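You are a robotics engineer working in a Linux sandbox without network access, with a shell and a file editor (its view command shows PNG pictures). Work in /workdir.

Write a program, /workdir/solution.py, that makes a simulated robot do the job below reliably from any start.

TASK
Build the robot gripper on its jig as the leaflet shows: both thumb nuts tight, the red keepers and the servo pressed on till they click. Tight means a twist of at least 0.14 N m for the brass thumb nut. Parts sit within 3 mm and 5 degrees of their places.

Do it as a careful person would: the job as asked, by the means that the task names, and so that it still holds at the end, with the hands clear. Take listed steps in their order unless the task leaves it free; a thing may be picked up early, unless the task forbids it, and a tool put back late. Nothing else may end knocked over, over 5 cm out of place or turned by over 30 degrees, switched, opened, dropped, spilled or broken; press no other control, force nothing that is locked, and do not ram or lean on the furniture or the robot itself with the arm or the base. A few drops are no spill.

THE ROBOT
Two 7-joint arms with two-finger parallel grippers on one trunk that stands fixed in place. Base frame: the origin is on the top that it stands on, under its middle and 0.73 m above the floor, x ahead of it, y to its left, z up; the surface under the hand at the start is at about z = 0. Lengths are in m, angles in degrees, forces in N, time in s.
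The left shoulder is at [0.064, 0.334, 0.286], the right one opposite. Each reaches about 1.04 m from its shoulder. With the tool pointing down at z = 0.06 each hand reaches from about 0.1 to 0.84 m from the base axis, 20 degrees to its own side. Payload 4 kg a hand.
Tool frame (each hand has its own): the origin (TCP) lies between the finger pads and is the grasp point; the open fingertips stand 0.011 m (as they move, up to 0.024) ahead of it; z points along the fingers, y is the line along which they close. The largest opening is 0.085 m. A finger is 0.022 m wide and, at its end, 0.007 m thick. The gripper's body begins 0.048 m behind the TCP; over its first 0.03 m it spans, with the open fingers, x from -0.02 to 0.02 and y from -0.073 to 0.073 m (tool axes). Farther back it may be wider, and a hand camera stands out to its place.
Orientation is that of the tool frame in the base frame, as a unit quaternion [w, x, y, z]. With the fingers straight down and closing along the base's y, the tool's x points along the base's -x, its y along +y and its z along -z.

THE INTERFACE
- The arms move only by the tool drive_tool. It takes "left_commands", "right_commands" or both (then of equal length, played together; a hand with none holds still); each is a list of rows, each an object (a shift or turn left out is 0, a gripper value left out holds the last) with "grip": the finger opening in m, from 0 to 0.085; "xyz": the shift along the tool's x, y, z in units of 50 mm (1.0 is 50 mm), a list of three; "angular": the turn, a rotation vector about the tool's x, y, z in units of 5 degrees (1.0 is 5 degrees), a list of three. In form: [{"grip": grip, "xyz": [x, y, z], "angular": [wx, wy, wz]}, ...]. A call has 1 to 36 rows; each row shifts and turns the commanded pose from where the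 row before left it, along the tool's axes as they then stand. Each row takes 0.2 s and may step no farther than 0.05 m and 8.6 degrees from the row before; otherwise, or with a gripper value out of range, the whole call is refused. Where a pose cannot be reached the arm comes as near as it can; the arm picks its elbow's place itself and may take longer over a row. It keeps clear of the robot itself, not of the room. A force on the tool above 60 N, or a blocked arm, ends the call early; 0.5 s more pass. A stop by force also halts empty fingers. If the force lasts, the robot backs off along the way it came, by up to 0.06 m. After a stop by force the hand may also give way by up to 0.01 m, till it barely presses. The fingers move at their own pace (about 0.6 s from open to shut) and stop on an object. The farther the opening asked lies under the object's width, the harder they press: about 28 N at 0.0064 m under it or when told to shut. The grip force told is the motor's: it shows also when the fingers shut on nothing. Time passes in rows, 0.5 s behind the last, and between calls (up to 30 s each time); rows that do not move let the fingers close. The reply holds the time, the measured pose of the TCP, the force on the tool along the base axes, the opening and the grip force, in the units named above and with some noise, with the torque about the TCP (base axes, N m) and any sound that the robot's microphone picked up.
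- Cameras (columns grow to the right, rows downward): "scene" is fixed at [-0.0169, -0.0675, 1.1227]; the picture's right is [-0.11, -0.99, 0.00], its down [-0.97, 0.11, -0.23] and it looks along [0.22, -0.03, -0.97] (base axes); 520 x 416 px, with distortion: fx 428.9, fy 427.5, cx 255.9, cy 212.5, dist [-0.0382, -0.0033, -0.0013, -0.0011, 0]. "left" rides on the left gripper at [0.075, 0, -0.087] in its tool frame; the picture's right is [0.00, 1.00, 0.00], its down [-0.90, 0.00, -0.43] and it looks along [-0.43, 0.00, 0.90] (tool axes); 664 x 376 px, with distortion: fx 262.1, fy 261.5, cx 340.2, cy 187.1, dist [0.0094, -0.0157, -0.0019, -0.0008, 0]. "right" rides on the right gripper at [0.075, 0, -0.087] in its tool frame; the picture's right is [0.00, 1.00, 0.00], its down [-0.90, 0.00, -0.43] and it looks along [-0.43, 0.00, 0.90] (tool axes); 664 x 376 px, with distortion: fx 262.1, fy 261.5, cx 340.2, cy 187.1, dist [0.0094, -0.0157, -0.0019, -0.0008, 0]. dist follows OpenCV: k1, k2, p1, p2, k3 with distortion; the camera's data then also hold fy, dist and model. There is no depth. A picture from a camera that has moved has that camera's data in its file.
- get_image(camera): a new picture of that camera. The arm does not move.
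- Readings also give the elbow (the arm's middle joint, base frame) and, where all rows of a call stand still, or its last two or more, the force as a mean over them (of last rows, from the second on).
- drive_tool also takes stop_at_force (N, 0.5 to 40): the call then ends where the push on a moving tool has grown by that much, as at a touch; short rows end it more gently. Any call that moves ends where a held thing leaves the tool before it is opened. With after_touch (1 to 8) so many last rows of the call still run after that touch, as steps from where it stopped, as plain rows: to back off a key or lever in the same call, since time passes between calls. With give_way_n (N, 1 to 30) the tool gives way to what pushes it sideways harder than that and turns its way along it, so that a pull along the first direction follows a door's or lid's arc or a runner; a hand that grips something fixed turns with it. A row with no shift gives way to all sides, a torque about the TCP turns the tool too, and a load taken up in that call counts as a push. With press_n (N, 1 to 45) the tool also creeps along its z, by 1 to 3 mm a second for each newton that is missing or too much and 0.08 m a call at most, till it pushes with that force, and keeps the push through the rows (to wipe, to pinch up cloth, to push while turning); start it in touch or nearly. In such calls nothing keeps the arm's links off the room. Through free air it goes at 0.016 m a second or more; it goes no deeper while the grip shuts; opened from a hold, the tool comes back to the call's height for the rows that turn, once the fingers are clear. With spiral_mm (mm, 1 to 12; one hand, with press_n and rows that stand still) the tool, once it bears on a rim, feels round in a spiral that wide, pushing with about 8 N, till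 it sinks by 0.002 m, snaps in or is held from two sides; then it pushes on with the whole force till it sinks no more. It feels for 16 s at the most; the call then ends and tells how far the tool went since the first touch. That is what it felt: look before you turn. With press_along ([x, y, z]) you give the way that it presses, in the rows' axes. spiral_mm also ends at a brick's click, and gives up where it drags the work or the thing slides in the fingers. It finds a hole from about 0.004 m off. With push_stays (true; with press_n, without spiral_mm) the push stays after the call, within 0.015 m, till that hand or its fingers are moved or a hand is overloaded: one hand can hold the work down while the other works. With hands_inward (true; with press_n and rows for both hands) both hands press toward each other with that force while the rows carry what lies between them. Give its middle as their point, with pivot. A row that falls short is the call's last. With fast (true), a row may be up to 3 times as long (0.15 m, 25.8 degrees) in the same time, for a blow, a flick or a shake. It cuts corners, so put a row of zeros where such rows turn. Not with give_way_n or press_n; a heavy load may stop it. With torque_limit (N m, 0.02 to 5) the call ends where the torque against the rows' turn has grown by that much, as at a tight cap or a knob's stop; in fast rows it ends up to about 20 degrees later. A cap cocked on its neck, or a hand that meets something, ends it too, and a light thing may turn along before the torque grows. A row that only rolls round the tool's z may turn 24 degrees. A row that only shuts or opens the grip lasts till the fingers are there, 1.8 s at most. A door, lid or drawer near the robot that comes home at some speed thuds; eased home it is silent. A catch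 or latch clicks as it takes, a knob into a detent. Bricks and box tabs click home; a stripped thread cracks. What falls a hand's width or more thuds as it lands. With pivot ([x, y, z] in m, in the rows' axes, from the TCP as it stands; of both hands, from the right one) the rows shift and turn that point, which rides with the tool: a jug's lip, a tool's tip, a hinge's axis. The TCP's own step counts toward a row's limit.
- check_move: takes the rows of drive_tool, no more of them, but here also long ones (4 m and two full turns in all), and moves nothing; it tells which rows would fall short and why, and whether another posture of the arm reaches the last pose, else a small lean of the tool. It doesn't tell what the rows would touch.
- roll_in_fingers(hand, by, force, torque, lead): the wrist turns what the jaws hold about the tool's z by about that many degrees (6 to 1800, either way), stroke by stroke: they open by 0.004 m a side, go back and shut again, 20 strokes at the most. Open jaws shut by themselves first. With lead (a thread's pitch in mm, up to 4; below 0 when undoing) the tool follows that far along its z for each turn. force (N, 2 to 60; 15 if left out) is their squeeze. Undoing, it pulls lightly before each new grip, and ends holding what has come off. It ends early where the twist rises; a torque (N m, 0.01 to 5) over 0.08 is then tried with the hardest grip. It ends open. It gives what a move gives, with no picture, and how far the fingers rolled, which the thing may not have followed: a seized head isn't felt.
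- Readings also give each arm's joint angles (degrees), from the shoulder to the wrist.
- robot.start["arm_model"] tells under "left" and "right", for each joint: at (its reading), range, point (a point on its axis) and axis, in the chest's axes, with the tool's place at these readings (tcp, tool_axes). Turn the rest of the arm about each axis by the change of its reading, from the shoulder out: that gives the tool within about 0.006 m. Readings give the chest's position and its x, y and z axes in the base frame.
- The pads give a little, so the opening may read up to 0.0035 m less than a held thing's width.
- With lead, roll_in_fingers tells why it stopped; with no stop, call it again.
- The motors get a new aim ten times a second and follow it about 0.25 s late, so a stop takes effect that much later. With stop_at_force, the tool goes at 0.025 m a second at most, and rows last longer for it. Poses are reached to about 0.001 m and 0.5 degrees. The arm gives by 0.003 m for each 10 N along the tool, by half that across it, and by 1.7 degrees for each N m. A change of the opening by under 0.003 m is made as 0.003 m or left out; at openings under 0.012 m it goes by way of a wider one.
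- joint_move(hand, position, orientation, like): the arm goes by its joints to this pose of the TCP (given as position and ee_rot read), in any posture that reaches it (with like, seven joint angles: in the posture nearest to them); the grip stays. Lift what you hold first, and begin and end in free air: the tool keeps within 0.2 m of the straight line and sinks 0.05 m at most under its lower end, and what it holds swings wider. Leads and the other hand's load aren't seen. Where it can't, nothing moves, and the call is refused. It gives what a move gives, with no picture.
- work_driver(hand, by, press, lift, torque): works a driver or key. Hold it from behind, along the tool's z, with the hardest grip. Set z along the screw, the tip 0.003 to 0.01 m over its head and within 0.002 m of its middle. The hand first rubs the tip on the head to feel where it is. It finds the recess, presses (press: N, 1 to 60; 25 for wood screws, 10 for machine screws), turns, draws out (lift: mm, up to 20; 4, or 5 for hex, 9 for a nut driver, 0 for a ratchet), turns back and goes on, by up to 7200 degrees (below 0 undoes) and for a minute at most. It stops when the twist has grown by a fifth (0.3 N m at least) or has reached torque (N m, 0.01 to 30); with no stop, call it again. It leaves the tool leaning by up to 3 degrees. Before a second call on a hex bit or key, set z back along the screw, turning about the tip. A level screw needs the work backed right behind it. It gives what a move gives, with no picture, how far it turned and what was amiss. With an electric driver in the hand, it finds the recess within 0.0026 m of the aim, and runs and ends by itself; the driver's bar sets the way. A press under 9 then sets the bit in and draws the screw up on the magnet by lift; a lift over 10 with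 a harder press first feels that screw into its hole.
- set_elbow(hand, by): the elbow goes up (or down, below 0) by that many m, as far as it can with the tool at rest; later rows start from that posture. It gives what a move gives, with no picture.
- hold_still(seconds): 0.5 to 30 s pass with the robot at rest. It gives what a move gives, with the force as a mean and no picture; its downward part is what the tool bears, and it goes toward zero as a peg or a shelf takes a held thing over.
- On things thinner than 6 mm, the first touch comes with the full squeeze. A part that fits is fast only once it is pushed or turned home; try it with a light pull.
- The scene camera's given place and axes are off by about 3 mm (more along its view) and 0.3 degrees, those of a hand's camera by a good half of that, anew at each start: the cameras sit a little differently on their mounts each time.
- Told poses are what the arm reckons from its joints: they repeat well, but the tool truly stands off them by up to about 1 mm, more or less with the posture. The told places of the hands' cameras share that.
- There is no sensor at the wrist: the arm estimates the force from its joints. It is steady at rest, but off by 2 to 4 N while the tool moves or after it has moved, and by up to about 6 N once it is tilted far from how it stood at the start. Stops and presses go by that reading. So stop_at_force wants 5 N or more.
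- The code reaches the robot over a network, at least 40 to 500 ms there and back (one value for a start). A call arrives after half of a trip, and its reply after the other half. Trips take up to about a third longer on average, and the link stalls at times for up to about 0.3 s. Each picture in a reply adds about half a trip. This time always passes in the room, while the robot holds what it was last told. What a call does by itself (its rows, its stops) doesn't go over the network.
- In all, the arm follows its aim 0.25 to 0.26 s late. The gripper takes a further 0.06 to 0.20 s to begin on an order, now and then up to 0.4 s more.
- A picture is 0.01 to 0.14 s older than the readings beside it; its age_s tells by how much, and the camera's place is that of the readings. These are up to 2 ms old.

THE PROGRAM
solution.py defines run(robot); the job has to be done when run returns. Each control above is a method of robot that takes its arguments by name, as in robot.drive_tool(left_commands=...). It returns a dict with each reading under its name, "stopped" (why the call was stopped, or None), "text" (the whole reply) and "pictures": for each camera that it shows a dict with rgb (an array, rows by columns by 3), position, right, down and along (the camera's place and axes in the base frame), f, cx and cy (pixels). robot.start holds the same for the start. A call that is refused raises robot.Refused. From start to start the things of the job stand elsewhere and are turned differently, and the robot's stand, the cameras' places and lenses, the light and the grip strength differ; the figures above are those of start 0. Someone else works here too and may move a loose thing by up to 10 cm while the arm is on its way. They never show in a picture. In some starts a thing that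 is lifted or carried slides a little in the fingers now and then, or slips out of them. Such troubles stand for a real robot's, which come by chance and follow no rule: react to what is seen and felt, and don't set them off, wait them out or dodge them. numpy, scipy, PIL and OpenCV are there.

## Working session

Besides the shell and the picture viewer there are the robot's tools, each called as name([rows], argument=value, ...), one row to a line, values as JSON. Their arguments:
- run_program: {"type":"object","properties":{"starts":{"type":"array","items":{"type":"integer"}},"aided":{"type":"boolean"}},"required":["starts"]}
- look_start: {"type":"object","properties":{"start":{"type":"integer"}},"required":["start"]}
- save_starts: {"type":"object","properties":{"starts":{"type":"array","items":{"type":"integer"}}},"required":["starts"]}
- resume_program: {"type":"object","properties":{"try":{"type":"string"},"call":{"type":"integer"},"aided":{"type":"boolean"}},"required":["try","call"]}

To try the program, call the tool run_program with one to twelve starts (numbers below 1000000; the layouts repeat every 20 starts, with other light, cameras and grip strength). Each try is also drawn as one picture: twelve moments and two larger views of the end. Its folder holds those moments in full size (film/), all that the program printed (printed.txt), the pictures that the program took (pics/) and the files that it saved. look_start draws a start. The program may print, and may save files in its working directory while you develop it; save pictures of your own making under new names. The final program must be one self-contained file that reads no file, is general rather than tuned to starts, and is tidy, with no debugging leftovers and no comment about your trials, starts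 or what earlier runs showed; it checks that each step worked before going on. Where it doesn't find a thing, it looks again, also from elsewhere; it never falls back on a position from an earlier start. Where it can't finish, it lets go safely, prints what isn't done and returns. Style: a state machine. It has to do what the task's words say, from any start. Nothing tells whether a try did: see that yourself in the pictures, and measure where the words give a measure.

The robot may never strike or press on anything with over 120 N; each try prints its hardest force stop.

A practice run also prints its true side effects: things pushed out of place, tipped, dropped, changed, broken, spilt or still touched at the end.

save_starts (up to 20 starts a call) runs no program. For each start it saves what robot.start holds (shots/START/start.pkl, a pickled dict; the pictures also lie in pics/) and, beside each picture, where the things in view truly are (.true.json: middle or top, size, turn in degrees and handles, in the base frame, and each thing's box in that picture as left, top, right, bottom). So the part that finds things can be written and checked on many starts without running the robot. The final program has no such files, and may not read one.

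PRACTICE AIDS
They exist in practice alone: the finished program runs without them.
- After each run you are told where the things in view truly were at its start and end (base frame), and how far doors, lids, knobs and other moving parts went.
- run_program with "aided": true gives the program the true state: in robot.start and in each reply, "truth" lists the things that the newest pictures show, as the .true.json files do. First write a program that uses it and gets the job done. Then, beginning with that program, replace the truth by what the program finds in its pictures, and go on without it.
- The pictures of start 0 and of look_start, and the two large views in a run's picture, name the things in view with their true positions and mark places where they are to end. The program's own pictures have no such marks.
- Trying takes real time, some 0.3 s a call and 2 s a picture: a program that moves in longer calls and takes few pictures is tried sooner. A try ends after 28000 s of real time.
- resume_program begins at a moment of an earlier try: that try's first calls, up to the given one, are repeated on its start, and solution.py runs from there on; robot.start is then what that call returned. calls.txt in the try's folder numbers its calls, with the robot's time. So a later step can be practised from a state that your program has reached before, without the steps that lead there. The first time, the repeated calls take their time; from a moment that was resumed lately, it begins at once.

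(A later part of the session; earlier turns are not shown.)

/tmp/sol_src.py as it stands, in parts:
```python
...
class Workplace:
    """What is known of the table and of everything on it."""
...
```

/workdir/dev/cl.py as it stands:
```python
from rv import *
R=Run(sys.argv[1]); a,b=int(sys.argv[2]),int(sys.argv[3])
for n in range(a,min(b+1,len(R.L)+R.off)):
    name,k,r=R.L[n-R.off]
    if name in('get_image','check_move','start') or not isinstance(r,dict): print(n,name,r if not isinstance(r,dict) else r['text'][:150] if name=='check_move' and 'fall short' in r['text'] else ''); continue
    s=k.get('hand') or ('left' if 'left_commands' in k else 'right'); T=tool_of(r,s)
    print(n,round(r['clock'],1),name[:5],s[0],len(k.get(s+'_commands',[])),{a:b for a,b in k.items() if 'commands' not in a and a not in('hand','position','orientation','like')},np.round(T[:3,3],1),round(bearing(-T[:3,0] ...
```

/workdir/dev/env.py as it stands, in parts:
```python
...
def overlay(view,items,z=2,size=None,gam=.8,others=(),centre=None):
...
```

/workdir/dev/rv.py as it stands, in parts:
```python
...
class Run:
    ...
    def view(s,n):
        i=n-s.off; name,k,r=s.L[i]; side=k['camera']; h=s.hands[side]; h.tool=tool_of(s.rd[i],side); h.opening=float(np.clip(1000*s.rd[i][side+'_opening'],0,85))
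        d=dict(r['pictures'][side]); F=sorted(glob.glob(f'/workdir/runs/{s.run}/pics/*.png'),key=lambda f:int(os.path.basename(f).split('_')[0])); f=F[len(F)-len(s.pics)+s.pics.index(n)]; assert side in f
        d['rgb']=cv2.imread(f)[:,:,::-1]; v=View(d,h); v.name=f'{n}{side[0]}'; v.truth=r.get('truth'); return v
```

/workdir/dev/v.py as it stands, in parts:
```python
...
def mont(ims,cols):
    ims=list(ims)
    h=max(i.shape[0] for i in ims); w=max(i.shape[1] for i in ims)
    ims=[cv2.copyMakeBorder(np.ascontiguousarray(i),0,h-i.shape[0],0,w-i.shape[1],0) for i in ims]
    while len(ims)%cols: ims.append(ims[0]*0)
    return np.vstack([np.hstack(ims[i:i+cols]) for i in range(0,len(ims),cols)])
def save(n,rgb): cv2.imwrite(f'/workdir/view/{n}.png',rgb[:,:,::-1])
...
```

```bash
cd /workdir; ls -l --time-style=full-iso runs/016_start*/calls.txt | cut -c30-; grep -hE "LADDER|rolled|roll_in" runs/016_start{0,1,13}/log.txt | cut -c1-200 | sed 's/the twist at the wrist rose to the torque asked for/TQ/' | head -70
```

```text
5 1970-01-01 00:00:00.000000000 +0000 runs/016_start0/calls.txt
1 1970-01-01 00:00:00.000000000 +0000 runs/016_start1/calls.txt
8 1970-01-01 00:00:00.000000000 +0000 runs/016_start13/calls.txt
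4 1970-01-01 00:00:00.000000000 +0000 runs/016_start17/calls.txt
5 1970-01-01 00:00:00.000000000 +0000 runs/016_start18/calls.txt
7 1970-01-01 00:00:00.000000000 +0000 runs/016_start4/calls.txt
1 1970-01-01 00:00:00.000000000 +0000 runs/016_start5/calls.txt
1 1970-01-01 00:00:00.000000000 +0000 runs/016_start7/calls.txt
502 1010s   ! roll_in_fingers {'fingers rolled': 720.0, 'strokes': 6}
503 1010s rolled [ 0.9  -0.69 -1.31] 0.49 31.40 [ 0.9  1.2 -0.6] [-0.19  0.26  0.04] [(0.049, -35.0)]
505 1070s   ! roll_in_fingers {'fingers rolled': 720.0, 'strokes': 6}
506 1070s rolled [ 0.6  -0.99 -2.51] 0.62 31.40 [2.1 1.4 0.4] [-0.26  0.35  0.12] [(0.047, -35.0)]
508 1138s   ! roll_in_fingers {'fingers rolled': 720.0, 'strokes': 7}
509 1138s rolled [-0.9  -0.39  0.49] 0.72 31.40 [1.9 1.1 1.7] [-0.1   0.46  0.17] [(0.045, -40.0)]
511 1153s   ! roll_in_fingers {'stopped': 'TQ', 'fingers rolled': 11.0, 'strokes': 2}
512 1153s rolled [ 1.1  -0.69  0.29] 0.77 31.40 [2.8 1.5 0.6] [-0.22  0.48  0.02] [(0.045, -53.0)]
514 1167s   ! roll_in_fingers {'stopped': 'TQ', 'fingers rolled': 1.0, 'strokes': 2}
515 1167s rolled [ 0.4  -0.39 -0.01] 0.72 31.40 [1.1 1.8 1.1] [-0.17  0.28 -0.03] [(0.045, -55.0)]
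545 1276s   ! roll_in_fingers {'fingers rolled': 720.0, 'strokes': 6}
546 1276s rolled [ 0.67 -0.17 -1.54] 0.57 32.00 [ 0.9 -0.1  0. ] [-0.04  0.32  0.04] [(0.049, 112.0)]
548 1336s   ! roll_in_fingers {'fingers rolled': 720.0, 'strokes': 6}
549 1336s rolled [ 0.07 -0.27 -1.24] 1.03 32.00 [ 1.6  1.1 -0.1] [-0.25  0.38  0.1 ] [(0.047, 112.0)]
551 1396s   ! roll_in_fingers {'fingers rolled': 720.0, 'strokes': 6}
552 1396s rolled [-0.13 -0.27 -1.34] 1.64 31.70 [1.5 0.5 0.8] [-0.02  0.3   0.13] [(0.045, 115.0)]
554 1414s   ! roll_in_fingers {'stopped': 'TQ', 'fingers rolled': 52.0, 'strokes': 2}
555 1414s rolled [ 0.07 -0.17 -0.34] 1.78 31.40 [ 1.7  0.7 -0.1] [-0.08  0.38  0.09] [(0.045, 90.0)]
557 1427s   ! roll_in_fingers {'stopped': 'TQ', 'fingers rolled': 2.0, 'strokes': 2}
558 1427s rolled [ 0.27 -0.27 -0.34] 1.75 31.40 [1.1 0.3 1. ] [0.   0.34 0.13] [(0.045, 87.0)]
457 840s   ! roll_in_fingers {'fingers rolled': 720.0, 'strokes': 6}
458 840s rolled [ 0.18  0.85 -1.87] 0.26 32.00 [-0.6  0.8 -0.9] [-0.07  0.06 -0.08] [(0.049, 98.0)]
460 899s   ! roll_in_fingers {'fingers rolled': 720.0, 'strokes': 6}
461 899s rolled [ 0.58  0.95 -0.87] 0.51 31.30 [-0.3  0.2 -0.6] [-0.09 -0.08 -0.15] [(0.047, 107.0)]
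463 958s   ! roll_in_fingers {'fingers rolled': 720.0, 'strokes': 6}
464 958s rolled [ 0.28  0.65 -0.67] 1.20 31.30 [ 0.3  1.  -1.1] [-0.21  0.11 -0.14] [(0.045, 108.0)]
466 972s   ! roll_in_fingers {'stopped': 'TQ', 'fingers rolled': 21.0, 'strokes': 2}
467 972s rolled [-0.12  1.15 -0.67] 0.57 31.30 [-0.2  2.1  0.2] [-0.29  0.04 -0.12] [(0.045, 74.0)]
469 985s   ! roll_in_fingers {'stopped': 'TQ', 'fingers rolled': 2.0, 'strokes': 2}
470 985s rolled [0.58 0.85 0.43] 0.34 31.60 [-0.2  0.2 -1.9] [ 0.03 -0.14 -0.16] [(0.045, 73.0)]
505 1102s   ! roll_in_fingers {'fingers rolled': 720.0, 'strokes': 6}
506 1102s rolled [ 0.27 -1.32 -1.32] 0.26 31.30 [-1.1  0.  -0.2] [ 0.04 -0.12  0.11] [(0.049, -84.0)]
508 1161s   ! roll_in_fingers {'fingers rolled': 720.0, 'strokes': 6}
509 1161s rolled [ 0.87 -1.12 -1.72] 0.41 31.30 [-2.   1.6  0.2] [-0.25 -0.21  0.01] [(0.047, -83.0)]
511 1220s   ! roll_in_fingers {'fingers rolled': 720.0, 'strokes': 6}
512 1220s rolled [ 0.37 -1.62 -0.72] 0.46 31.30 [-0.3  1.2  0.2] [-0.19  0.01  0.13] [(0.045, -83.0)]
514 1234s   ! roll_in_fingers {'stopped': 'TQ', 'fingers rolled': 21.0, 'strokes': 2}
515 1234s rolled [ 0.97 -0.72  0.18] 0.81 31.30 [-1.1  0.5  0.8] [-0.04 -0.15  0.03] [(0.045, -116.0)]
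517 1247s   ! roll_in_fingers {'stopped': 'TQ', 'fingers rolled': 2.0, 'strokes': 2}
518 1247s rolled [-0.03 -1.32  0.28] 0.80 31.60 [-4.4  1.4  0.8] [-0.18 -0.56  0.06] [(0.045, -116.0)]
479 960s   ! roll_in_fingers {'fingers rolled': 720.0, 'strokes': 6}
480 960s rolled [ 1.   -0.45  0.28] 0.81 31.30 [-0.7  0.9 -0.8] [-0.14 -0.14 -0.15] [(0.049, -53.0)]
482 1021s   ! roll_in_fingers {'fingers rolled': 720.0, 'strokes': 6}
483 1021s rolled [ 0.3  -0.15 -2.32] 0.92 31.30 [0.8 1.4 0.2] [-0.22  0.11 -0.06] [(0.047, -54.0)]
485 1082s   ! roll_in_fingers {'fingers rolled': 720.0, 'strokes': 6}
486 1082s rolled [ 0.5  -0.35 -2.02] 0.99 31.30 [ 0.1 -0.1  0.3] [-0.09 -0.06 -0.01] [(0.045, -54.0)]
488 1096s   ! roll_in_fingers {'stopped': 'TQ', 'fingers rolled': 11.0, 'strokes': 2}
489 1096s rolled [ 0.4  -0.75 -0.32] 1.22 31.30 [0.2 0.6 0.6] [-0.07  0.01 -0.05] [(0.045, -77.0)]
491 1110s   ! roll_in_fingers {'stopped': 'TQ', 'fingers rolled': 2.0, 'strokes': 2}
492 1110s rolled [ 0.9  -0.35 -0.32] 1.22 31.30 [-0.2  0.4  0.5] [-0.11 -0.01  0.08] [(0.045, -81.0)]
533 1260s   ! roll_in_fingers {'fingers rolled': 720.0, 'strokes': 6}
534 1260s rolled [ 0.77 -0.48 -1.9 ] 0.46 32.00 [ 0.4  0.2 -0.1] [-0.06  0.1   0.03] [(0.049, -142.0)]
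536 1321s   ! roll_in_fingers {'fingers rolled': 720.0, 'strokes': 6}
537 1321s rolled [ 0.37  0.82 -1.7 ] 0.73 32.00 [ 1.4 -0.5 -0.3] [ 0.04  0.26 -0.1 ] [(0.047, -142.0)]
539 1380s   ! roll_in_fingers {'fingers rolled': 720.0, 'strokes': 6}
540 1380s rolled [ 0.37  0.32 -2.3 ] 0.70 31.60 [0.9 1.  0.6] [-0.14  0.25 -0.01] [(0.045, -138.0)]
542 1398s   ! roll_in_fingers {'stopped': 'TQ', 'fingers rolled': 53.0, 'strokes': 2}
543 1398s rolled [ 0.37  0.62 -0.7 ] 0.87 31.30 [ 0.5 -0.4  0.2] [ 0.04  0.12 -0.03] [(0.045, -166.0)]
545 1412s   ! roll_in_fingers {'stopped': 'TQ', 'fingers rolled': 2.0, 'strokes': 2}
546 1412s rolled [ 0.47 -0.18  0.3 ] 0.83 31.30 [ 0.  -0.4  0.2] [ 0.13  0.12 -0.09] [(0.045, -170.0)]
```

```bash
cd /workdir; for s in 0 1 13 17; do echo == $s; grep -E "TROUBLE|MISS|SPIRAL|SECOND|FAILED|NO PLAN|CANNOT|gone|search|put_aside|heard|REFUSED|spiral" runs/016_start$s/log.txt | cut -c1-170 | awk '{k=$3 $4; if(c[k]++<4) print}'; done
```

```text
== 0
110 225s gone thumb nut [ 436.37 -123.35    4.5 ] 0.24 1.00
115 238s TROUBLE something is in the way
117 243s STATE put_aside
130 266s STATE search
229 446s TROUBLE something is in the way
231 452s STATE put_aside
232 453s TROUBLE something is in the way
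233 455s STATE put_aside
234 457s TROUBLE something is in the way
235 458s STATE put_aside
285 556s TROUBLE there is no place to look from
421 817s   ! drive_tool {'heard': 'snap'}
448 864s   ! drive_tool {'heard': 'snap'}
604 1513s SPIRAL [-2.63 -0.8   0.34] 0.30 [ 2.5 -0.7  1.4]
612 1528s   ! drive_tool {'heard': 'snap'}
== 1
135 251s gone thumb nut [ 129.66 -131.37    3.03] 0.21 0.79
148 277s SPIRAL [-0.5   1.96 -1.5 ] 0.74 [-0.9  0.   1.4]
153 283s STATE search
223 394s SPIRAL [ 0.89 -0.11 -2.23] 0.56 [ 0.4 -1.3 -1.2]
350 602s   ! drive_tool {'heard': 'snap'}
404 709s   ! drive_tool {'heard': 'snap'}
543 1293s SPIRAL [-0.85 -1.75 -0.15] 1.40 [-0.6  1.5 -0.1]
551 1307s   ! drive_tool {'heard': 'snap'}
== 13
329 641s SPIRAL [-0.78 -0.09  0.14] 0.22 [ 0.9  2.8 -1.3]
368 708s   ! drive_tool {'heard': 'snap'}
395 755s   ! drive_tool {'heard': 'snap'}
413 796s SPIRAL [-0.09 -1.51 -0.2 ] 1.80 [-0.1  1.   0.2]
430 824s CANNOT FOLLOW
432 825s CANNOT FOLLOW
432 825s TROUBLE the arm does not reach there
434 831s STATE put_aside
568 1452s SPIRAL [-2.42  0.58 -1.38] 0.43 [1.5 0.1 2.3]
576 1467s   ! drive_tool {'heard': 'snap'}
== 17
193 478s CANNOT FOLLOW
195 480s CANNOT FOLLOW
195 480s TROUBLE the arm does not reach there
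197 488s STATE put_aside
199 490s CANNOT FOLLOW
201 492s CANNOT FOLLOW
201 492s TROUBLE the arm does not reach there
202 495s STATE put_aside
206 512s TROUBLE the arm fell short
207 513s STATE put_aside
275 647s gone servo [  65.73 -234.65   17.38] 0.03 0.98
284 677s STATE put_aside
300 704s gone servo [ 315.87 -202.55   13.94] 0.02 0.92
318 744s STATE search
410 927s   ! drive_tool {'heard': 'snap'}
437 982s   ! drive_tool {'heard': 'snap'}
574 1638s TROUBLE the arm does not reach there
680 1855s SECOND LOOK inf
699 1896s SPIRAL [-2.43 -0.03  1.26] 1.10 [0.4 1.2 0.3]
737 1966s SECOND LOOK inf
756 2011s SPIRAL [-1.52  0.78  0.9 ] 1.48 [ 0.8 -0.5 -0.1]
818 2132s SECOND LOOK inf
897 2280s SECOND LOOK inf
1039 2547s SPIRAL [-2.42 -1.34  1.2 ] 0.92 [-0.2  1.8  0.6]
```

```bash
cd /workdir; awk '$1>=100 && $1<=140' runs/016_start0/log.txt | grep -v touch | cut -c1-210; echo; awk '$1>=215 && $1<=236' runs/016_start0/log.txt | grep -v touch | cut -c1-210;  awk '$1>=272 && $1<=300' runs/016_start0/log.txt | grep -v touch | cut -c1-210
```

```text
101 214s STATE inspect
104 216s   jig 0.62 [ 1.15  0.19 -0.04] [0.02 0.01 0.05]
104 216s inspect palm plate 0.82 [0.22 0.09 1.15] [-0.21  0.2   0.46] (true-est [-0.9  0.7  0. ] tilt 0)
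104 216s STATE choose
104 216s STATE approach
104 216s plan thumb nut right move cost 1.41 w 20.16 32.16 hold [ 0.3 -0.6  4.6] [ 0.09 -0.15 -0.98] at [ 268. -124.   37.] roll 136 to [162. -38.  29.] 143
110 225s gone thumb nut [ 436.37 -123.35    4.5 ] 0.24 1.00
110 225s part thumb nut ([ 270.8 -125.7   15. ] tilt 0.00) score 0.58 (true-est [-0.8 -0.3 -0. ] tilt 0)
110 225s STATE grasp
110 225s plan thumb nut right move cost 1.31 w 20.16 32.16 hold [ 0.3 -0.6  4.6] [ 0.09 -0.15 -0.98] at [ 269. -123.   37.] roll 136 to [162. -38.  29.] 143
113 236s closed 20.80 20.16 (0.59 0.28) 28.0
114 236s   near 0.53 far 0.66 (6.36 25.67)
114 236s held 0.66 d [-5.49 -0.63  2.71] rot [ -1.9  -26.22  -1.11] open 20.80
114 236s STATE carry
115 238s TROUBLE something is in the way
115 238s STATE recover
117 243s STATE put_aside
117 243s STATE carry
121 256s STATE lay_down
122 256s   near 0.46 far 0.54 (2.81 0.64)
122 256s held 0.54 d [-2.05 -1.88  2.44] rot [-0.05 -0.42 -0.16] open 20.80
130 266s part thumb nut None score 0.32 [([0.44, -0.126, 0.007], 0), ([0.157, -0.026, 0.007], 0)]
130 266s STATE choose
130 266s STATE search
139 279s part thumb nut ([156.9 -27.6   7. ] tilt 0.00) score 0.72 (true-est [ 0.1  1.6 -0. ] tilt 0)
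139 279s STATE choose
139 279s STATE approach
139 279s plan blue-dot finger right mount cost 4.32 w 18.38 30.38 hold [43.   1.2  1.2] [ 0.  0. -1.] at [429.  84.  26.] roll -88 to [ 276. -132.   34.] 114

216 418s   jig 0.64 [-1.2   0.89  0.39] [-0.33 -0.1   0.27]
216 418s inspect orange link 0.77 [ 0.21 -0.2  -0.26] [-0.04  0.69 -0.19] (true-est [ 1.9 -0.2 -0.2] tilt 0)
216 418s STATE choose
216 418s STATE approach
216 418s plan orange link right move cost 28.56 w 60.50 72.50 hold [ 0.   2.3 11.3] [0.   0.97 0.24] at [ 252. -398.   27.] roll -4 to [ 198. -161.   23.] 10
222 429s part orange link ([ 251.1 -397.2   10.2] tilt 90.00) score 0.73 (true-est [ 0.9  0.2 -0.2] tilt 90)
222 429s STATE grasp
222 429s plan orange link right move cost 14.32 w 60.50 72.50 hold [ 0.   3.4 -1. ] [0.   0.98 0.17] at [ 260. -397.   25.] roll -7 to [ 189. -193.   20.] -154
227 443s closed 60.50 60.50 (0.54 0.37) 28.2
228 443s   near 0.68 far 0.68 (0.87 0.23)
228 443s held 0.68 d [-0.15 -1.43 -0.98] rot [ 0.21 -1.24 -0.24] open 60.50
228 443s STATE carry
229 446s TROUBLE something is in the way
229 446s STATE recover
231 452s STATE put_aside
231 452s STATE carry
232 453s TROUBLE something is in the way
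232 453s STATE recover
233 455s STATE put_aside
233 455s STATE carry
234 457s TROUBLE something is in the way
234 457s STATE recover
235 458s STATE put_aside
235 458s STATE carry
236 460s TROUBLE something is in the way
236 460s STATE recover
272 529s TROUBLE something is in the way
272 529s STATE recover
273 531s STATE put_aside
273 531s STATE carry
274 533s TROUBLE something is in the way
274 533s STATE recover
275 534s STATE put_aside
275 534s STATE carry
279 547s STATE lay_down
280 547s   near 0.88 far 0.88 (0.36 0.10)
280 547s held 0.88 d [ 0.69 -1.76 -0.67] rot [ 0.03  1.54 -0.23] open 60.50
285 556s TROUBLE there is no place to look from
285 556s STATE recover
287 561s STATE choose
287 561s STATE approach
287 561s plan orange link right mount cost 5.49 w 12.50 24.50 hold [-14.    0.    3.5] [ 0.  0. -1.] at [ 149. -160.   31.] roll 81 to [ 360. -113.   48.] 71
291 575s part orange link ([ 141.4 -171.3    4.5] tilt 0.00) score 0.84 (true-est [1.6 0.3 0.5] tilt 180)
291 575s STATE choose
291 575s STATE approach
291 575s plan orange link left mount cost 2.85 w 12.50 24.50 hold [0.  0.  1.2] [ 0.  0. -1.] at [ 141. -171.   26.] roll -116 to [ 348. -105.   46.] -21
299 592s part orange link ([ 142.7 -172.3    4.5] tilt 0.00) score 0.87 (true-est [0.3 1.3 0.5] tilt 180)
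299 592s STATE grasp
299 592s plan orange link left mount cost 0.77 w 12.50 24.50 hold [0.  0.  1.2] [ 0.  0. -1.] at [ 143. -172.   26.] roll -116 to [ 348. -105.   46.] -21
```

```bash
cd /workdir/dev; awk '$1>=422 && $1<=436' ../runs/016_start13/log.txt | grep -E "plan|TROUBLE" | cut -c1-210; python3 cl.py 016_start13 426 437 q | cut -c1-330; python3 - <<'E'
from rv import *
for run,ns in (('016_start13',(430,432)),('016_start17',(193,195,199,201,572,574))):
    R=Run(run)
    for n in ns: print(run,n,R.L[n][2]['text'][:420])
E
awk '$1>=186 && $1<=215' ../runs/016_start17/log.txt | grep -E "plan|TROUBLE|held" | cut -c1-210; python3 cl.py 016_start17 192 212 q | grep -v check_m | cut -c1-250
```

```text
424 811s plan thumb nut left move cost 0.46 w 20.20 32.20 hold [0.6 0.6 6.2] [ 0.24  0.24 -0.94] at [ 196. -311.   25.] roll -123 to [ 350. -360.   29.] -52
432 825s TROUBLE the arm does not reach there
426 820.0 drive l 13 {'stop_at_force': 8} [ 196.5 -310.8   24.4] -134.5 F [-0.1, 0.9, 0.6] M [-0.2, -0.03, 0.16] o 32.3 0.1   [84.3, 63.6, 16.9, 53.9, -16.9, 64.8, -114.6]
427 821.7 drive l 2 {} [ 196.3 -310.8   24.7] -134.5 F [-0.1, 0.6, 1.2] M [-0.19, 0.12, 0.04] o 20.1 30.6   [84.5, 63.8, 17.2, 53.4, -16.6, 65.3, -115.0]
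428 get_image 
429 823.9 drive l 3 {} [ 196.9 -310.8   38.6] -134.5 F [0.6, 0.7, 0.1] M [-0.06, 0.11, -0.11] o 20.1 30.7   [84.5, 62.8, 17.3, 52.9, -16.4, 66.8, -115.2]
430 check_move left hand would fall short: row 10, 11 (row 10: joint 4 at its end (1 is at the shoulder); short by 0.006 m and 2.0 degrees; no clear posture reaches 
431 825.4 set_e l 0 {'by': 0.3} [ 196.9 -310.8   38.8] -134.5 F [0.4, 0.7, 0.2] M [-0.07, 0.08, -0.11] o 20.1 31.3   [84.5, 62.8, 17.3, 52.9, -16.4, 66.8, -115.2]
432 check_move left hand would fall short: row 10, 11 (row 10: joint 4 at its end (1 is at the shoulder); short by 0.006 m and 2.0 degrees; no clear posture reaches 
433 827.1 drive l 2 {} [ 196.9 -310.8   38.8] -134.5 F [0.8, 0.9, 0.0] M [-0.08, 0.14, -0.11] o 20.1 31.0   [84.5, 62.8, 17.3, 52.9, -16.4, 66.8, -115.2]
434 831.0 drive l 15 {'stop_at_force': 20} [ 198.1 -310.2  109.5] -134.5 F [0.6, -0.3, -1.1] M [0.07, 0.1, -0.14] o 20.1 31.0   [84.3, 58.3, 17.9, 49.2, -15.3, 74.8, -115.9]
435 832.7 drive l 3 {} [ 198.  -310.   123.2] -134.5 F [0.0, -0.1, -2.0] M [0.01, -0.01, -0.02] o 20.1 30.7   [84.2, 57.6, 17.9, 48.1, -15.1, 76.6, -116.1]
436 check_move 
437 837.1 drive l 15 {} [160.5  -6.4  50.5] -134.5 F [0.5, -1.9, 0.0] M [0.3, -0.06, -0.12] o 20.1 31.2   [85.3, 31.8, 15.7, 124.0, -17.2, 26.5, -101.8]
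016_start13 430 left hand would fall short: row 10, 11 (row 10: joint 4 at its end (1 is at the shoulder); short by 0.006 m and 2.0 degrees; no clear posture reaches the last pose from here; it does with the tool turned by [-14.0, -4.0, 0.0] degrees about the base axes)
016_start13 432 left hand would fall short: row 10, 11 (row 10: joint 4 at its end (1 is at the shoulder); short by 0.006 m and 2.0 degrees; no clear posture reaches the last pose from here; it does with the tool turned by [-14.0, -4.0, 0.0] degrees about the base axes)
016_start17 193 right hand would fall short: row 28 (row 28: the arm would meet the robot's body; short by 0.256 m and 0.0 degrees; another posture of the arm reaches the last pose)
016_start17 195 right hand would fall short: row 28 (row 28: the arm would meet the robot's body; short by 0.218 m and 0.0 degrees; another posture of the arm reaches the last pose)
016_start17 199 right hand would fall short: row 28 (row 28: the arm would meet the robot's body; short by 0.284 m and 0.0 degrees; another posture of the arm reaches the last pose)
016_start17 201 right hand would fall short: row 28 (row 28: the arm would meet the robot's body; short by 0.284 m and 0.0 degrees; another posture of the arm reaches the last pose)
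016_start17 572 left hand would fall short: row 1, 2, 3, 4 (row 1: the arm would meet the other arm; short by 0.099 m and 0.0 degrees; another posture of the arm reaches the last pose)
016_start17 574 left hand would fall short: row 1, 2, 3, 4 (row 1: the arm would meet the other arm; short by 0.1 m and 0.0 degrees; another posture of the arm reaches the last pose)
187 461s plan orange link right move cost 14.33 w 60.50 72.50 hold [ 0.  -3.4 10. ] [ 0.   -0.98 -0.17] at [ 258. -392.   25.] roll -3 to [ 179. -231.   20.] 159
191 475s held 0.67 d [-0.95  1.08 -1.07] rot [-0.1  -1.36 -0.38] open 60.40
195 480s TROUBLE the arm does not reach there
201 492s TROUBLE the arm does not reach there
206 512s TROUBLE the arm fell short
211 520s held 0.87 d [ 0.57 -1.49 -1.16] rot [0.43 2.31 0.17] open 60.40
192 478.1 drive r 3 {} [ 258.6 -392.4   39.8] 173.3 F [-2.9, -0.7, -2.2] M [-0.07, -0.5, -0.06] o 60.4 28.8   [-20.6, 29.3, -6.1, 140.4, 11.6, 20.7, -2.7]
194 480.5 set_e r 0 {'by': 0.3} [ 258.5 -392.3   39.6] 173.5 F [-2.8, -0.8, -2.3] M [-0.04, -0.46, -0.07] o 60.4 28.8   [-20.6, 29.3, -6.0, 140.4, 11.6, 20.6, -2.7]
196 483.4 drive r 2 {} [ 258.5 -392.3   39.6] 173.5 F [-2.9, -0.9, -2.2] M [-0.04, -0.48, -0.08] o 60.4 28.3   [-20.6, 29.3, -6.0, 140.4, 11.6, 20.6, -2.7]
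197 487.7 drive r 15 {'stop_at_force': 20} [ 258.5 -392.1  109.7] 173.5 F [-2.7, -1.0, -2.3] M [0.19, -0.54, -0.07] o 60.4 28.6   [-24.7, 15.9, -10.6, 136.0, 6.2, 38.3, 2.5]
198 489.7 drive r 3 {} [ 258.8 -391.9  124. ] 173.4 F [-2.4, -1.1, -2.3] M [0.34, -0.52, -0.14] o 60.4 28.2   [-25.1, 13.5, -10.9, 134.8, 5.3, 41.9, 3.5]
200 492.4 set_e r 0 {'by': 0.3} [ 258.7 -391.8  123.8] 173.5 F [-2.4, -1.3, -2.2] M [0.36, -0.52, -0.16] o 60.4 28.4   [-25.1, 13.6, -10.9, 134.8, 5.3, 41.9, 3.5]
202 495.3 drive r 2 {} [ 258.7 -391.8  123.8] 173.5 F [-2.3, -1.3, -2.2] M [0.36, -0.51, -0.15] o 60.4 29.2   [-25.1, 13.6, -10.9, 134.8, 5.3, 41.9, 3.5]
203 497.6 drive r 3 {} [ 259.2 -392.4  138.1] 173.4 F [-2.4, -1.9, -2.7] M [0.27, -0.32, -0.16] o 60.4 28.7   [-25.5, 11.3, -11.1, 133.5, 4.5, 45.3, 4.5]
205 507.3 drive r 36 {} [ 187.5 -260.6  329.5] 38.6 F [-0.5, -2.7, -1.0] M [0.48, -0.41, -0.11] o 60.4 28.5   [-34.2, -3.5, -13.1, 118.8, -20.7, 98.1, -116.2]
206 511.5 drive r 33 {} [ 164.8 -214.1  329.8] -10.6 F [-2.4, -2.9, -0.9] M [0.5, -0.63, -0.3] o 60.4 28.6   [-34.9, 0.9, -13.1, 126.5, -28.3, 98.4, -175.2]
207 513.1 drive r 2 {} [ 164.8 -214.1  329.8] -10.5 F [-2.1, -2.9, -1.1] M [0.52, -0.61, -0.28] o 60.4 28.7   [-34.9, 0.9, -13.1, 126.5, -28.3, 98.4, -175.2]
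208 514.9 drive r 3 {} [ 164.4 -215.   336.1] -10.4 F [-1.9, -1.3, -1.5] M [0.33, -0.52, -0.14] o 60.4 28.5   [-35.1, 0.2, -12.9, 125.7, -28.3, 99.9, -175.5]
210 519.9 drive r 15 {} [ 154.6 -204.4   45.3] -60.9 F [-1.3, -1.5, -1.3] M [0.6, -0.54, -0.23] o 60.4 28.9   [-22.4, 61.0, 3.7, 140.4, -47.3, 46.7, -160.1]
211 get_image 
```

```bash
cd /workdir/dev; awk '$1>=548 && $1<=760' ../runs/016_start17/log.txt | grep -vE "touch|STATE (choose|carry|align)|jig |room" | cut -c1-190 | head -90; python3 cl.py 016_start17 566 578 q | grep -v check_m | cut -c1-250
```

```text
548 1569s rolled [-0.2  -0.19 -1.81] 1.23 31.90 [ 0.2 -0.3  0.6] [-0.11  0.08  0.16] [(0.045, -32.0)]
550 1587s   ! roll_in_fingers {'stopped': 'the twist at the wrist rose to the torque asked for', 'fingers rolled': 42.0, 'strokes': 2}
551 1587s rolled [-0.3  -0.09  0.39] 0.94 31.90 [-1.1  0.2  1.1] [-0.08  0.08  0.22] [(0.045, -53.0)]
553 1602s   ! roll_in_fingers {'stopped': 'the twist at the wrist rose to the torque asked for', 'fingers rolled': 22.0, 'strokes': 2}
554 1602s rolled [-0.4  -0.49  0.19] 0.87 32.40 [-1.2  1.9 -0.1] [-0.26  0.02  0.15] [(0.045, -56.0)]
555 1605s STATE inspect
558 1608s inspect thumb nut 0.81 [-0.05  0.03 -0.4 ] [ 0.81 -1.48 -0.  ] (true-est [-0.7  0.1  1.2] tilt 0)
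558 1608s STATE approach
558 1608s plan servo left mount cost 10.56 w 20.00 32.00 hold [-0.4 -0.  27.2] [ 0.34 -0.   -0.94] at [  66. -233.   51.] roll -161 to [317. -63.  88.] 82
564 1621s part servo ([  68.8 -235.8   16.8] tilt 5.78) score 0.53 (true-est [-0.8  1.8  2.2] tilt 7)
564 1621s STATE grasp
564 1621s plan servo left mount cost 8.03 w 20.00 32.00 hold [ 2.7 -0.  18.5] [ 0.34 -0.   -0.94] at [  69. -233.   42.] roll -158 to [320. -63.  79.] 81
569 1633s closed 19.90 20.00 (0.38 0.54) 28.8
570 1633s   near 0.42 far 0.42 (0.27 0.39)
570 1633s held 0.42 d [-0.61  1.23  0.34] rot [0.39 1.42 0.22] open 19.90
572 1636s   ! check_move {'left hand would fall short': 'row 1, 2, 3, 4 (row 1: the arm would meet the other arm; short by 0.099 m and 0.0 degrees; another posture of the arm reaches the las
572 1636s CANNOT FOLLOW
573 1638s   ! set_elbow {'left hand out of reach, approached as far as the arm can': 'row 1'}
574 1638s   ! check_move {'left hand would fall short': 'row 1, 2, 3, 4 (row 1: the arm would meet the other arm; short by 0.1 m and 0.0 degrees; another posture of the arm reaches the last 
574 1638s CANNOT FOLLOW
574 1638s TROUBLE the arm does not reach there
574 1638s STATE recover
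576 1644s STATE put_aside
579 1650s STATE lay_down
580 1650s   near 0.53 far 0.53 (0.03 0.09)
580 1650s held 0.53 d [0.11 0.11 0.1 ] rot [-0.23  0.33 -0.17] open 19.90
588 1664s part servo ([ 150.5 -190.5   19.5] tilt 0.00) score 0.45 (true-est [ 0.5  3.5 -0.5] tilt 7)
588 1664s STATE approach
588 1664s plan servo left mount cost 1.73 w 20.00 32.00 hold [ 0.  0. 18.] [ 0.  0. -1.] at [ 151. -191.   45.] roll 43 to [326. -63.  80.] -56
595 1680s part servo ([ 152.2 -187.3   16.7] tilt 6.39) score 0.59 (true-est [-1.2  0.3  2.3] tilt 7)
595 1680s STATE grasp
595 1680s plan servo left mount cost 3.46 w 20.00 32.00 hold [ 1.4 -0.  18.1] [ 0.17 -0.   -0.98] at [ 152. -187.   42.] roll 46 to [323. -63.  80.] -74
598 1690s closed 19.90 20.00 (1.01 0.17) 29.1
599 1690s   near 0.54 far 0.54 (0.22 0.39)
599 1690s held 0.54 d [-0.41 -0.83  0.43] rot [-0.52  0.82  0.15] open 19.90
603 1700s   near 0.58 far 0.58 (0.13 0.01)
603 1700s held 0.58 d [0.35 0.34 0.73] rot [-0.28 -0.32  0.05] open 19.90
605 1705s STATE insert
606 1707s short servo 1.14 [-0.09  0.08  1.15] 0.26 [-0.3  0.6  1.2]
608 1711s STATE inspect
611 1714s inspect servo 0.62 [ 0.23  0.06 -1.24] [0.26 4.92 0.09] (true-est [1.5 0.6 1.3] tilt 7)
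611 1714s STATE press
614 1724s pressed 4.44 [-0.85 -3.04  3.84]
617 1731s pressed 4.44 [ 0.25 -0.34  3.94]
620 1736s STATE inspect
623 1740s inspect servo 0.64 [ 0.31 -0.03 -1.34] [0.41 4.64 0.04] (true-est [1.6 0.7 1.3] tilt 7)
623 1740s STATE press
626 1750s pressed 4.32 [-0.52 -3.02  4.13]
629 1757s pressed 4.32 [-0.22 -0.62  3.83]
632 1762s STATE inspect
635 1765s inspect servo 0.62 [ 0.3   0.03 -1.21] [0.33 4.73 0.09] (true-est [1.7 0.7 1.2] tilt 7)
635 1765s STATE press
638 1775s pressed 4.37 [-1.14 -3.75  3.75]
641 1782s pressed 4.37 [0.56 0.55 3.85]
644 1788s STATE inspect
647 1791s inspect servo 0.61 [ 0.32 -0.13 -1.39] [ 0.54  4.65 -0.08] (true-est [ 1.4 -0.3  1.4] tilt 7)
647 1791s STATE press
650 1801s pressed 4.60 [-0.46 -2.68  4.01]
653 1808s pressed 4.60 [-0.36 -1.08  4.11]
656 1813s STATE inspect
659 1816s inspect servo 0.62 [ 0.36 -0.07 -1.29] [ 0.46  4.87 -0.01] (true-est [1.6 0.8 1.2] tilt 7)
659 1816s STATE press
662 1826s pressed 4.39 [-0.39 -3.57  3.79]
665 1833s pressed 4.39 [-0.39  0.23  3.89]
668 1839s STATE inspect
671 1842s inspect servo 0.61 [ 0.31 -0.14 -1.14] [ 0.83  5.16 -0.08] (true-est [ 1.6 -0.2  1.6] tilt 7)
680 1855s SECOND LOOK inf
680 1855s part servo ([327.9 -63.2  53.8] tilt 6.82) score 0.59 (true-est [0.1 0.2 2.2] tilt 7)
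680 1855s STATE approach
680 1855s plan servo left mount cost 0.24 w 20.00 32.00 hold [ 0.  0. 18.] [ 0.  0. -1.] at [331. -63.  79.] roll -47 to [326. -63.  80.] -56
686 1863s part servo ([327.6 -63.3  53.6] tilt 4.78) score 0.57 (true-est [0.4 0.3 2.4] tilt 7)
686 1863s STATE grasp
686 1863s plan servo left mount cost 0.19 w 20.00 32.00 hold [ 0.  0. 18.] [ 0.  0. -1.] at [330. -64.  79.] roll -50 to [326. -63.  80.] -56
689 1873s closed 19.90 20.00 (0.95 0.36) 28.5
690 1873s   near 0.49 far 0.46 (3.59 2.00)
690 1873s held 0.49 d [-0.83  0.41  0.26] rot [-0.73 -1.6   0.11] open 19.90
694 1878s   near 0.59 far 0.59 (0.01 0.02)
694 1878s held 0.59 d [ 0.23 -0.09  0.1 ] rot [ 0.12  0.13 -0.03] open 19.90
697 1885s STATE insert
698 1887s short servo 4.73 [-0.53 -0.73  4.76] 0.15 [-1.3  0.2 -1.4]
699 1896s SPIRAL [-2.43 -0.03  1.26] 1.10 [0.4 1.2 0.3]
701 1900s STATE inspect
704 1903s inspect servo 0.63 [ 0.18 -0.06 -0.86] [0.43 4.69 0.02] (true-est [1.7 0.7 1. ] tilt 7)
704 1903s STATE press
707 1913s pressed 4.03 [-0.48 -2.89  3.49]
710 1920s pressed 4.03 [ 0.12 -0.49  3.59]
713 1926s STATE inspect
716 1929s inspect servo 0.62 [ 0.23 -0.13 -1.16] [ 0.69  4.62 -0.12] (true-est [ 1.7 -0.4  1.4] tilt 7)
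716 1929s STATE press
719 1939s pressed 4.32 [-0.48 -2.25  3.92]
566 1624.7 drive l 2 {} [  72.2 -218.4  100.6] -102.4 F [0.0, 0.9, -0.1] M [-0.19, 0.32, 0.15] o 85.2 0.1   [98.5, 37.4, 18.5, 98.8, -27.9, 34.3, -141.0]
567 1627.2 drive l 3 {} [  72.1 -218.4  100.5] -102.4 F [0.0, 0.9, -0.2] M [-0.19, 0.33, 0.15] o 32.4 0.1   [98.5, 37.4, 18.5, 98.8, -27.9, 34.3, -141.0]
568 1631.0 drive l 13 {'stop_at_force': 8} [  69.4 -232.7   41.4] -102.5 F [-0.4, 0.0, 0.9] M [-0.02, 0.29, 0.39] o 32.4 0.1   [97.3, 44.7, 15.8, 97.6, -30.7, 28.2, -139.0]
569 1633.1 drive l 2 {} [  69.7 -232.8   42. ] -102.5 F [-0.2, -0.1, 0.9] M [-0.05, 0.29, 0.39] o 19.9 28.8   [97.3, 44.6, 15.8, 97.7, -30.7, 28.1, -139.0]
570 get_image 
571 1636.0 drive l 3 {} [  69.7 -233.1   56. ] -102.5 F [-0.4, 0.2, -1.0] M [-0.03, 0.3, 0.1] o 19.9 28.5   [98.0, 43.3, 16.9, 97.2, -29.9, 30.2, -139.8]
573 1638.5 set_e l 0 {'by': 0.3} [  69.8 -233.    55.8] -102.5 F [-0.5, 0.3, -1.0] M [-0.03, 0.29, 0.1] o 19.9 28.5   [98.0, 43.3, 16.9, 97.2, -30.0, 30.2, -139.8]
575 1641.0 drive l 2 {} [  69.8 -233.    55.8] -102.5 F [-0.6, 0.3, -1.1] M [-0.03, 0.27, 0.1] o 19.9 29.0   [98.0, 43.3, 16.9, 97.2, -30.0, 30.2, -139.8]
576 1644.5 drive l 11 {'stop_at_force': 20} [  70.1 -232.4  110.6] -102.5 F [-0.8, 0.5, -0.5] M [-0.04, 0.12, 0.13] o 19.9 28.5   [100.4, 38.1, 20.7, 95.2, -26.9, 37.6, -143.1]
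577 1646.7 drive l 3 {} [  70.4 -233.   125.2] -102.5 F [-0.5, 0.5, -1.4] M [-0.12, 0.13, 0.07] o 19.9 28.2   [100.9, 36.9, 21.6, 94.3, -26.0, 39.7, -144.0]
```

```bash
cd /workdir/dev; for s in 0 1 13; do grep -A400 "plan servo .* mount" ../runs/016_start$s/log.txt | grep -E "servo|held|SPIRAL|pressed|jig" | cut -c1-170; done; cat > /tmp/t2.py <<'E'
from rv import *
SH=[np.array([60,330,286.]),np.array([60,-330,286.])]; W=Workplace(SH); ims=[]
for run in('016_start0','016_start13','016_start17'):
    R=Run(run); ns=[int(l.split()[0]) for l in R.lines if ' held ' in l][-2:] if run[-2:]!='17' else [599,603]
    for n in [R.pics[R.pics.index(ns[0])-1]]+ns[-1:]:
        v=R.view(n); ims.append(overlay(v,[],2,(600,420),centre=np.array([340,230])))
save('a',mont(ims,2))
E
python3 - < /tmp/t2.py
```

```text
582 1467s plan servo right mount cost 4.39 w 20.00 32.00 hold [-1.4  0.  18.1] [-0.17  0.   -0.98] at [ 640. -372.   42.] roll 143 to [329. -63.  80.] 33
588 1475s part servo ([ 637.  -373.5   16.6] tilt 6.70) score 0.74 (true-est [-1.   1.5  2.4] tilt 7)
588 1475s plan servo right mount cost 3.62 w 20.00 32.00 hold [-1.4  0.  18.1] [-0.17  0.   -0.98] at [ 637. -374.   42.] roll 140 to [329. -63.  80.] 33
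592 1484s held 0.64 d [-0.9  -2.49 -0.66] rot [-1.22 -0.36  0.53] open 19.80
597 1496s held 0.64 d [-0.71  1.62 -0.45] rot [0.29 0.06 0.23] open 19.80
597 1496s   jig 0.59 [-0.14  1.09  0.36] [-0.4   0.02 -0.13]
599 1500s held 0.61 d [-0.14  0.17 -0.32] rot [-0.12 -0.09 -0.27] open 19.80
599 1500s   jig 0.60 [-0.19  1.07  0.61] [-0.43  0.03 -0.09]
603 1507s short servo 6.46 [-0.23  0.6   6.44] 0.44 [ 1.4 -1.   1. ]
604 1513s   ! drive_tool {'stopped': 'stopped in row 3 (right hand): it sank and bears again, or is held from two sides; the commanded pose is now the measured one', 'the
604 1513s SPIRAL [-2.63 -0.8   0.34] 0.30 [ 2.5 -0.7  1.4]
609 1519s   jig 0.57 [-0.51  0.52  0.56] [-0.27  0.04 -0.06]
609 1519s inspect servo 0.67 [-0.17 -0.07  1.43] [ 1.14 -2.4  -0.03] (true-est [-0.3 -0.9 -1.1] tilt 0)
612 1528s pressed 0.34 [-0.28  0.5  -1.15]
522 1251s plan servo right mount cost 1.75 w 20.00 32.00 hold [ 0.  0. 18.] [ 0.  0. -1.] at [ 365. -407.   47.] roll 138 to [276. -12.  80.] 56
530 1263s part servo ([ 362.7 -408.1   20.8] tilt 6.97) score 0.74 (true-est [0.3 0.1 2.2] tilt 7)
530 1263s plan servo right mount cost 0.91 w 20.00 32.00 hold [ 0.  0. 18.] [ 0.  0. -1.] at [ 365. -406.   46.] roll 139 to [276. -12.  80.] 56
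534 1270s held 0.66 d [-0.37  0.1  -0.04] rot [ 0.13  1.56 -0.05] open 20.10
538 1278s held 0.62 d [-0.96  1.88  0.01] rot [ 0.24 -0.4   0.17] open 20.10
538 1278s   jig 0.62 [ 0.53 -1.39  0.34] [ 0.16 -0.08 -0.3 ]
542 1285s short servo 4.28 [-0.85 -0.15  4.25] 0.31 [ 0.1  2.  -1.5]
543 1293s   ! drive_tool {'stopped': 'stopped in row 3 (right hand): it sank and bears again, or is held from two sides; the commanded pose is now the measured one', 'the
543 1293s SPIRAL [-0.85 -1.75 -0.15] 1.40 [-0.6  1.5 -0.1]
548 1298s   jig 0.59 [ 0.19 -1.3   0.12] [ 0.14  0.09 -0.12]
548 1298s inspect servo 0.67 [ 0.02 -0.12  0.2 ] [ 0.63 -2.75 -0.19] (true-est [-0.6  1.6 -0.6] tilt 0)
551 1307s pressed 1.20 [ 0.82  0.59 -0.32]
550 1416s plan servo left mount cost 1.99 w 20.00 32.00 hold [ 0.  0. 18.] [ 0.  0. -1.] at [ 513. -144.   40.] roll -60 to [326. 138.  80.] -36
556 1425s part servo ([ 513.8 -144.5   15.3] tilt 7.50) score 0.67 (true-est [1.2 1.5 3.7] tilt 7)
556 1425s plan servo left mount cost 0.32 w 20.00 32.00 hold [ 0.  0. 18.] [ 0.  0. -1.] at [ 510. -145.   41.] roll -62 to [326. 138.  80.] -36
560 1433s held 0.61 d [-0.82  1.09  0.32] rot [ 0.56 -0.8   0.27] open 20.10
564 1440s held 0.61 d [ 0.8 -0.2 -0.4] rot [-0.27  0.47 -0.22] open 20.10
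564 1440s   jig 0.56 [ 0.44 -0.72 -0.53] [ 0.17  0.04 -0.11]
567 1446s short servo 5.10 [ 0.78 -0.52  5.12] 0.31 [1.6 0.  1.4]
568 1452s   ! drive_tool {'stopped': 'stopped in row 3 (left hand): it sank and bears again, or is held from two sides; the commanded pose is now the measured one', 'the 
568 1452s SPIRAL [-2.42  0.58 -1.38] 0.43 [1.5 0.1 2.3]
573 1458s   jig 0.52 [ 0.16 -0.47 -0.11] [0.06 0.01 0.03]
573 1458s inspect servo 0.66 [-0.04 -0.03 -0.08] [ 0.6  -2.77 -0.12] (true-est [ 0.1  0.6 -0.4] tilt 0)
576 1467s pressed 1.19 [ 0.45 -0.26  0.09]Traceback (most recent call last):
  File "<stdin>", line 6, in <module>
  File "/workdir/dev/rv.py", line 26, in view
    i=n-s.off; name,k,r=s.L[i]; side=k['camera']; h=s.hands[side]; h.tool=tool_of(s.rd[i],side); h.opening=float(np.clip(1000*s.rd[i][side+'_opening'],0,85))
                                     ~^^^^^^^^^^
KeyError: 'camera'
```

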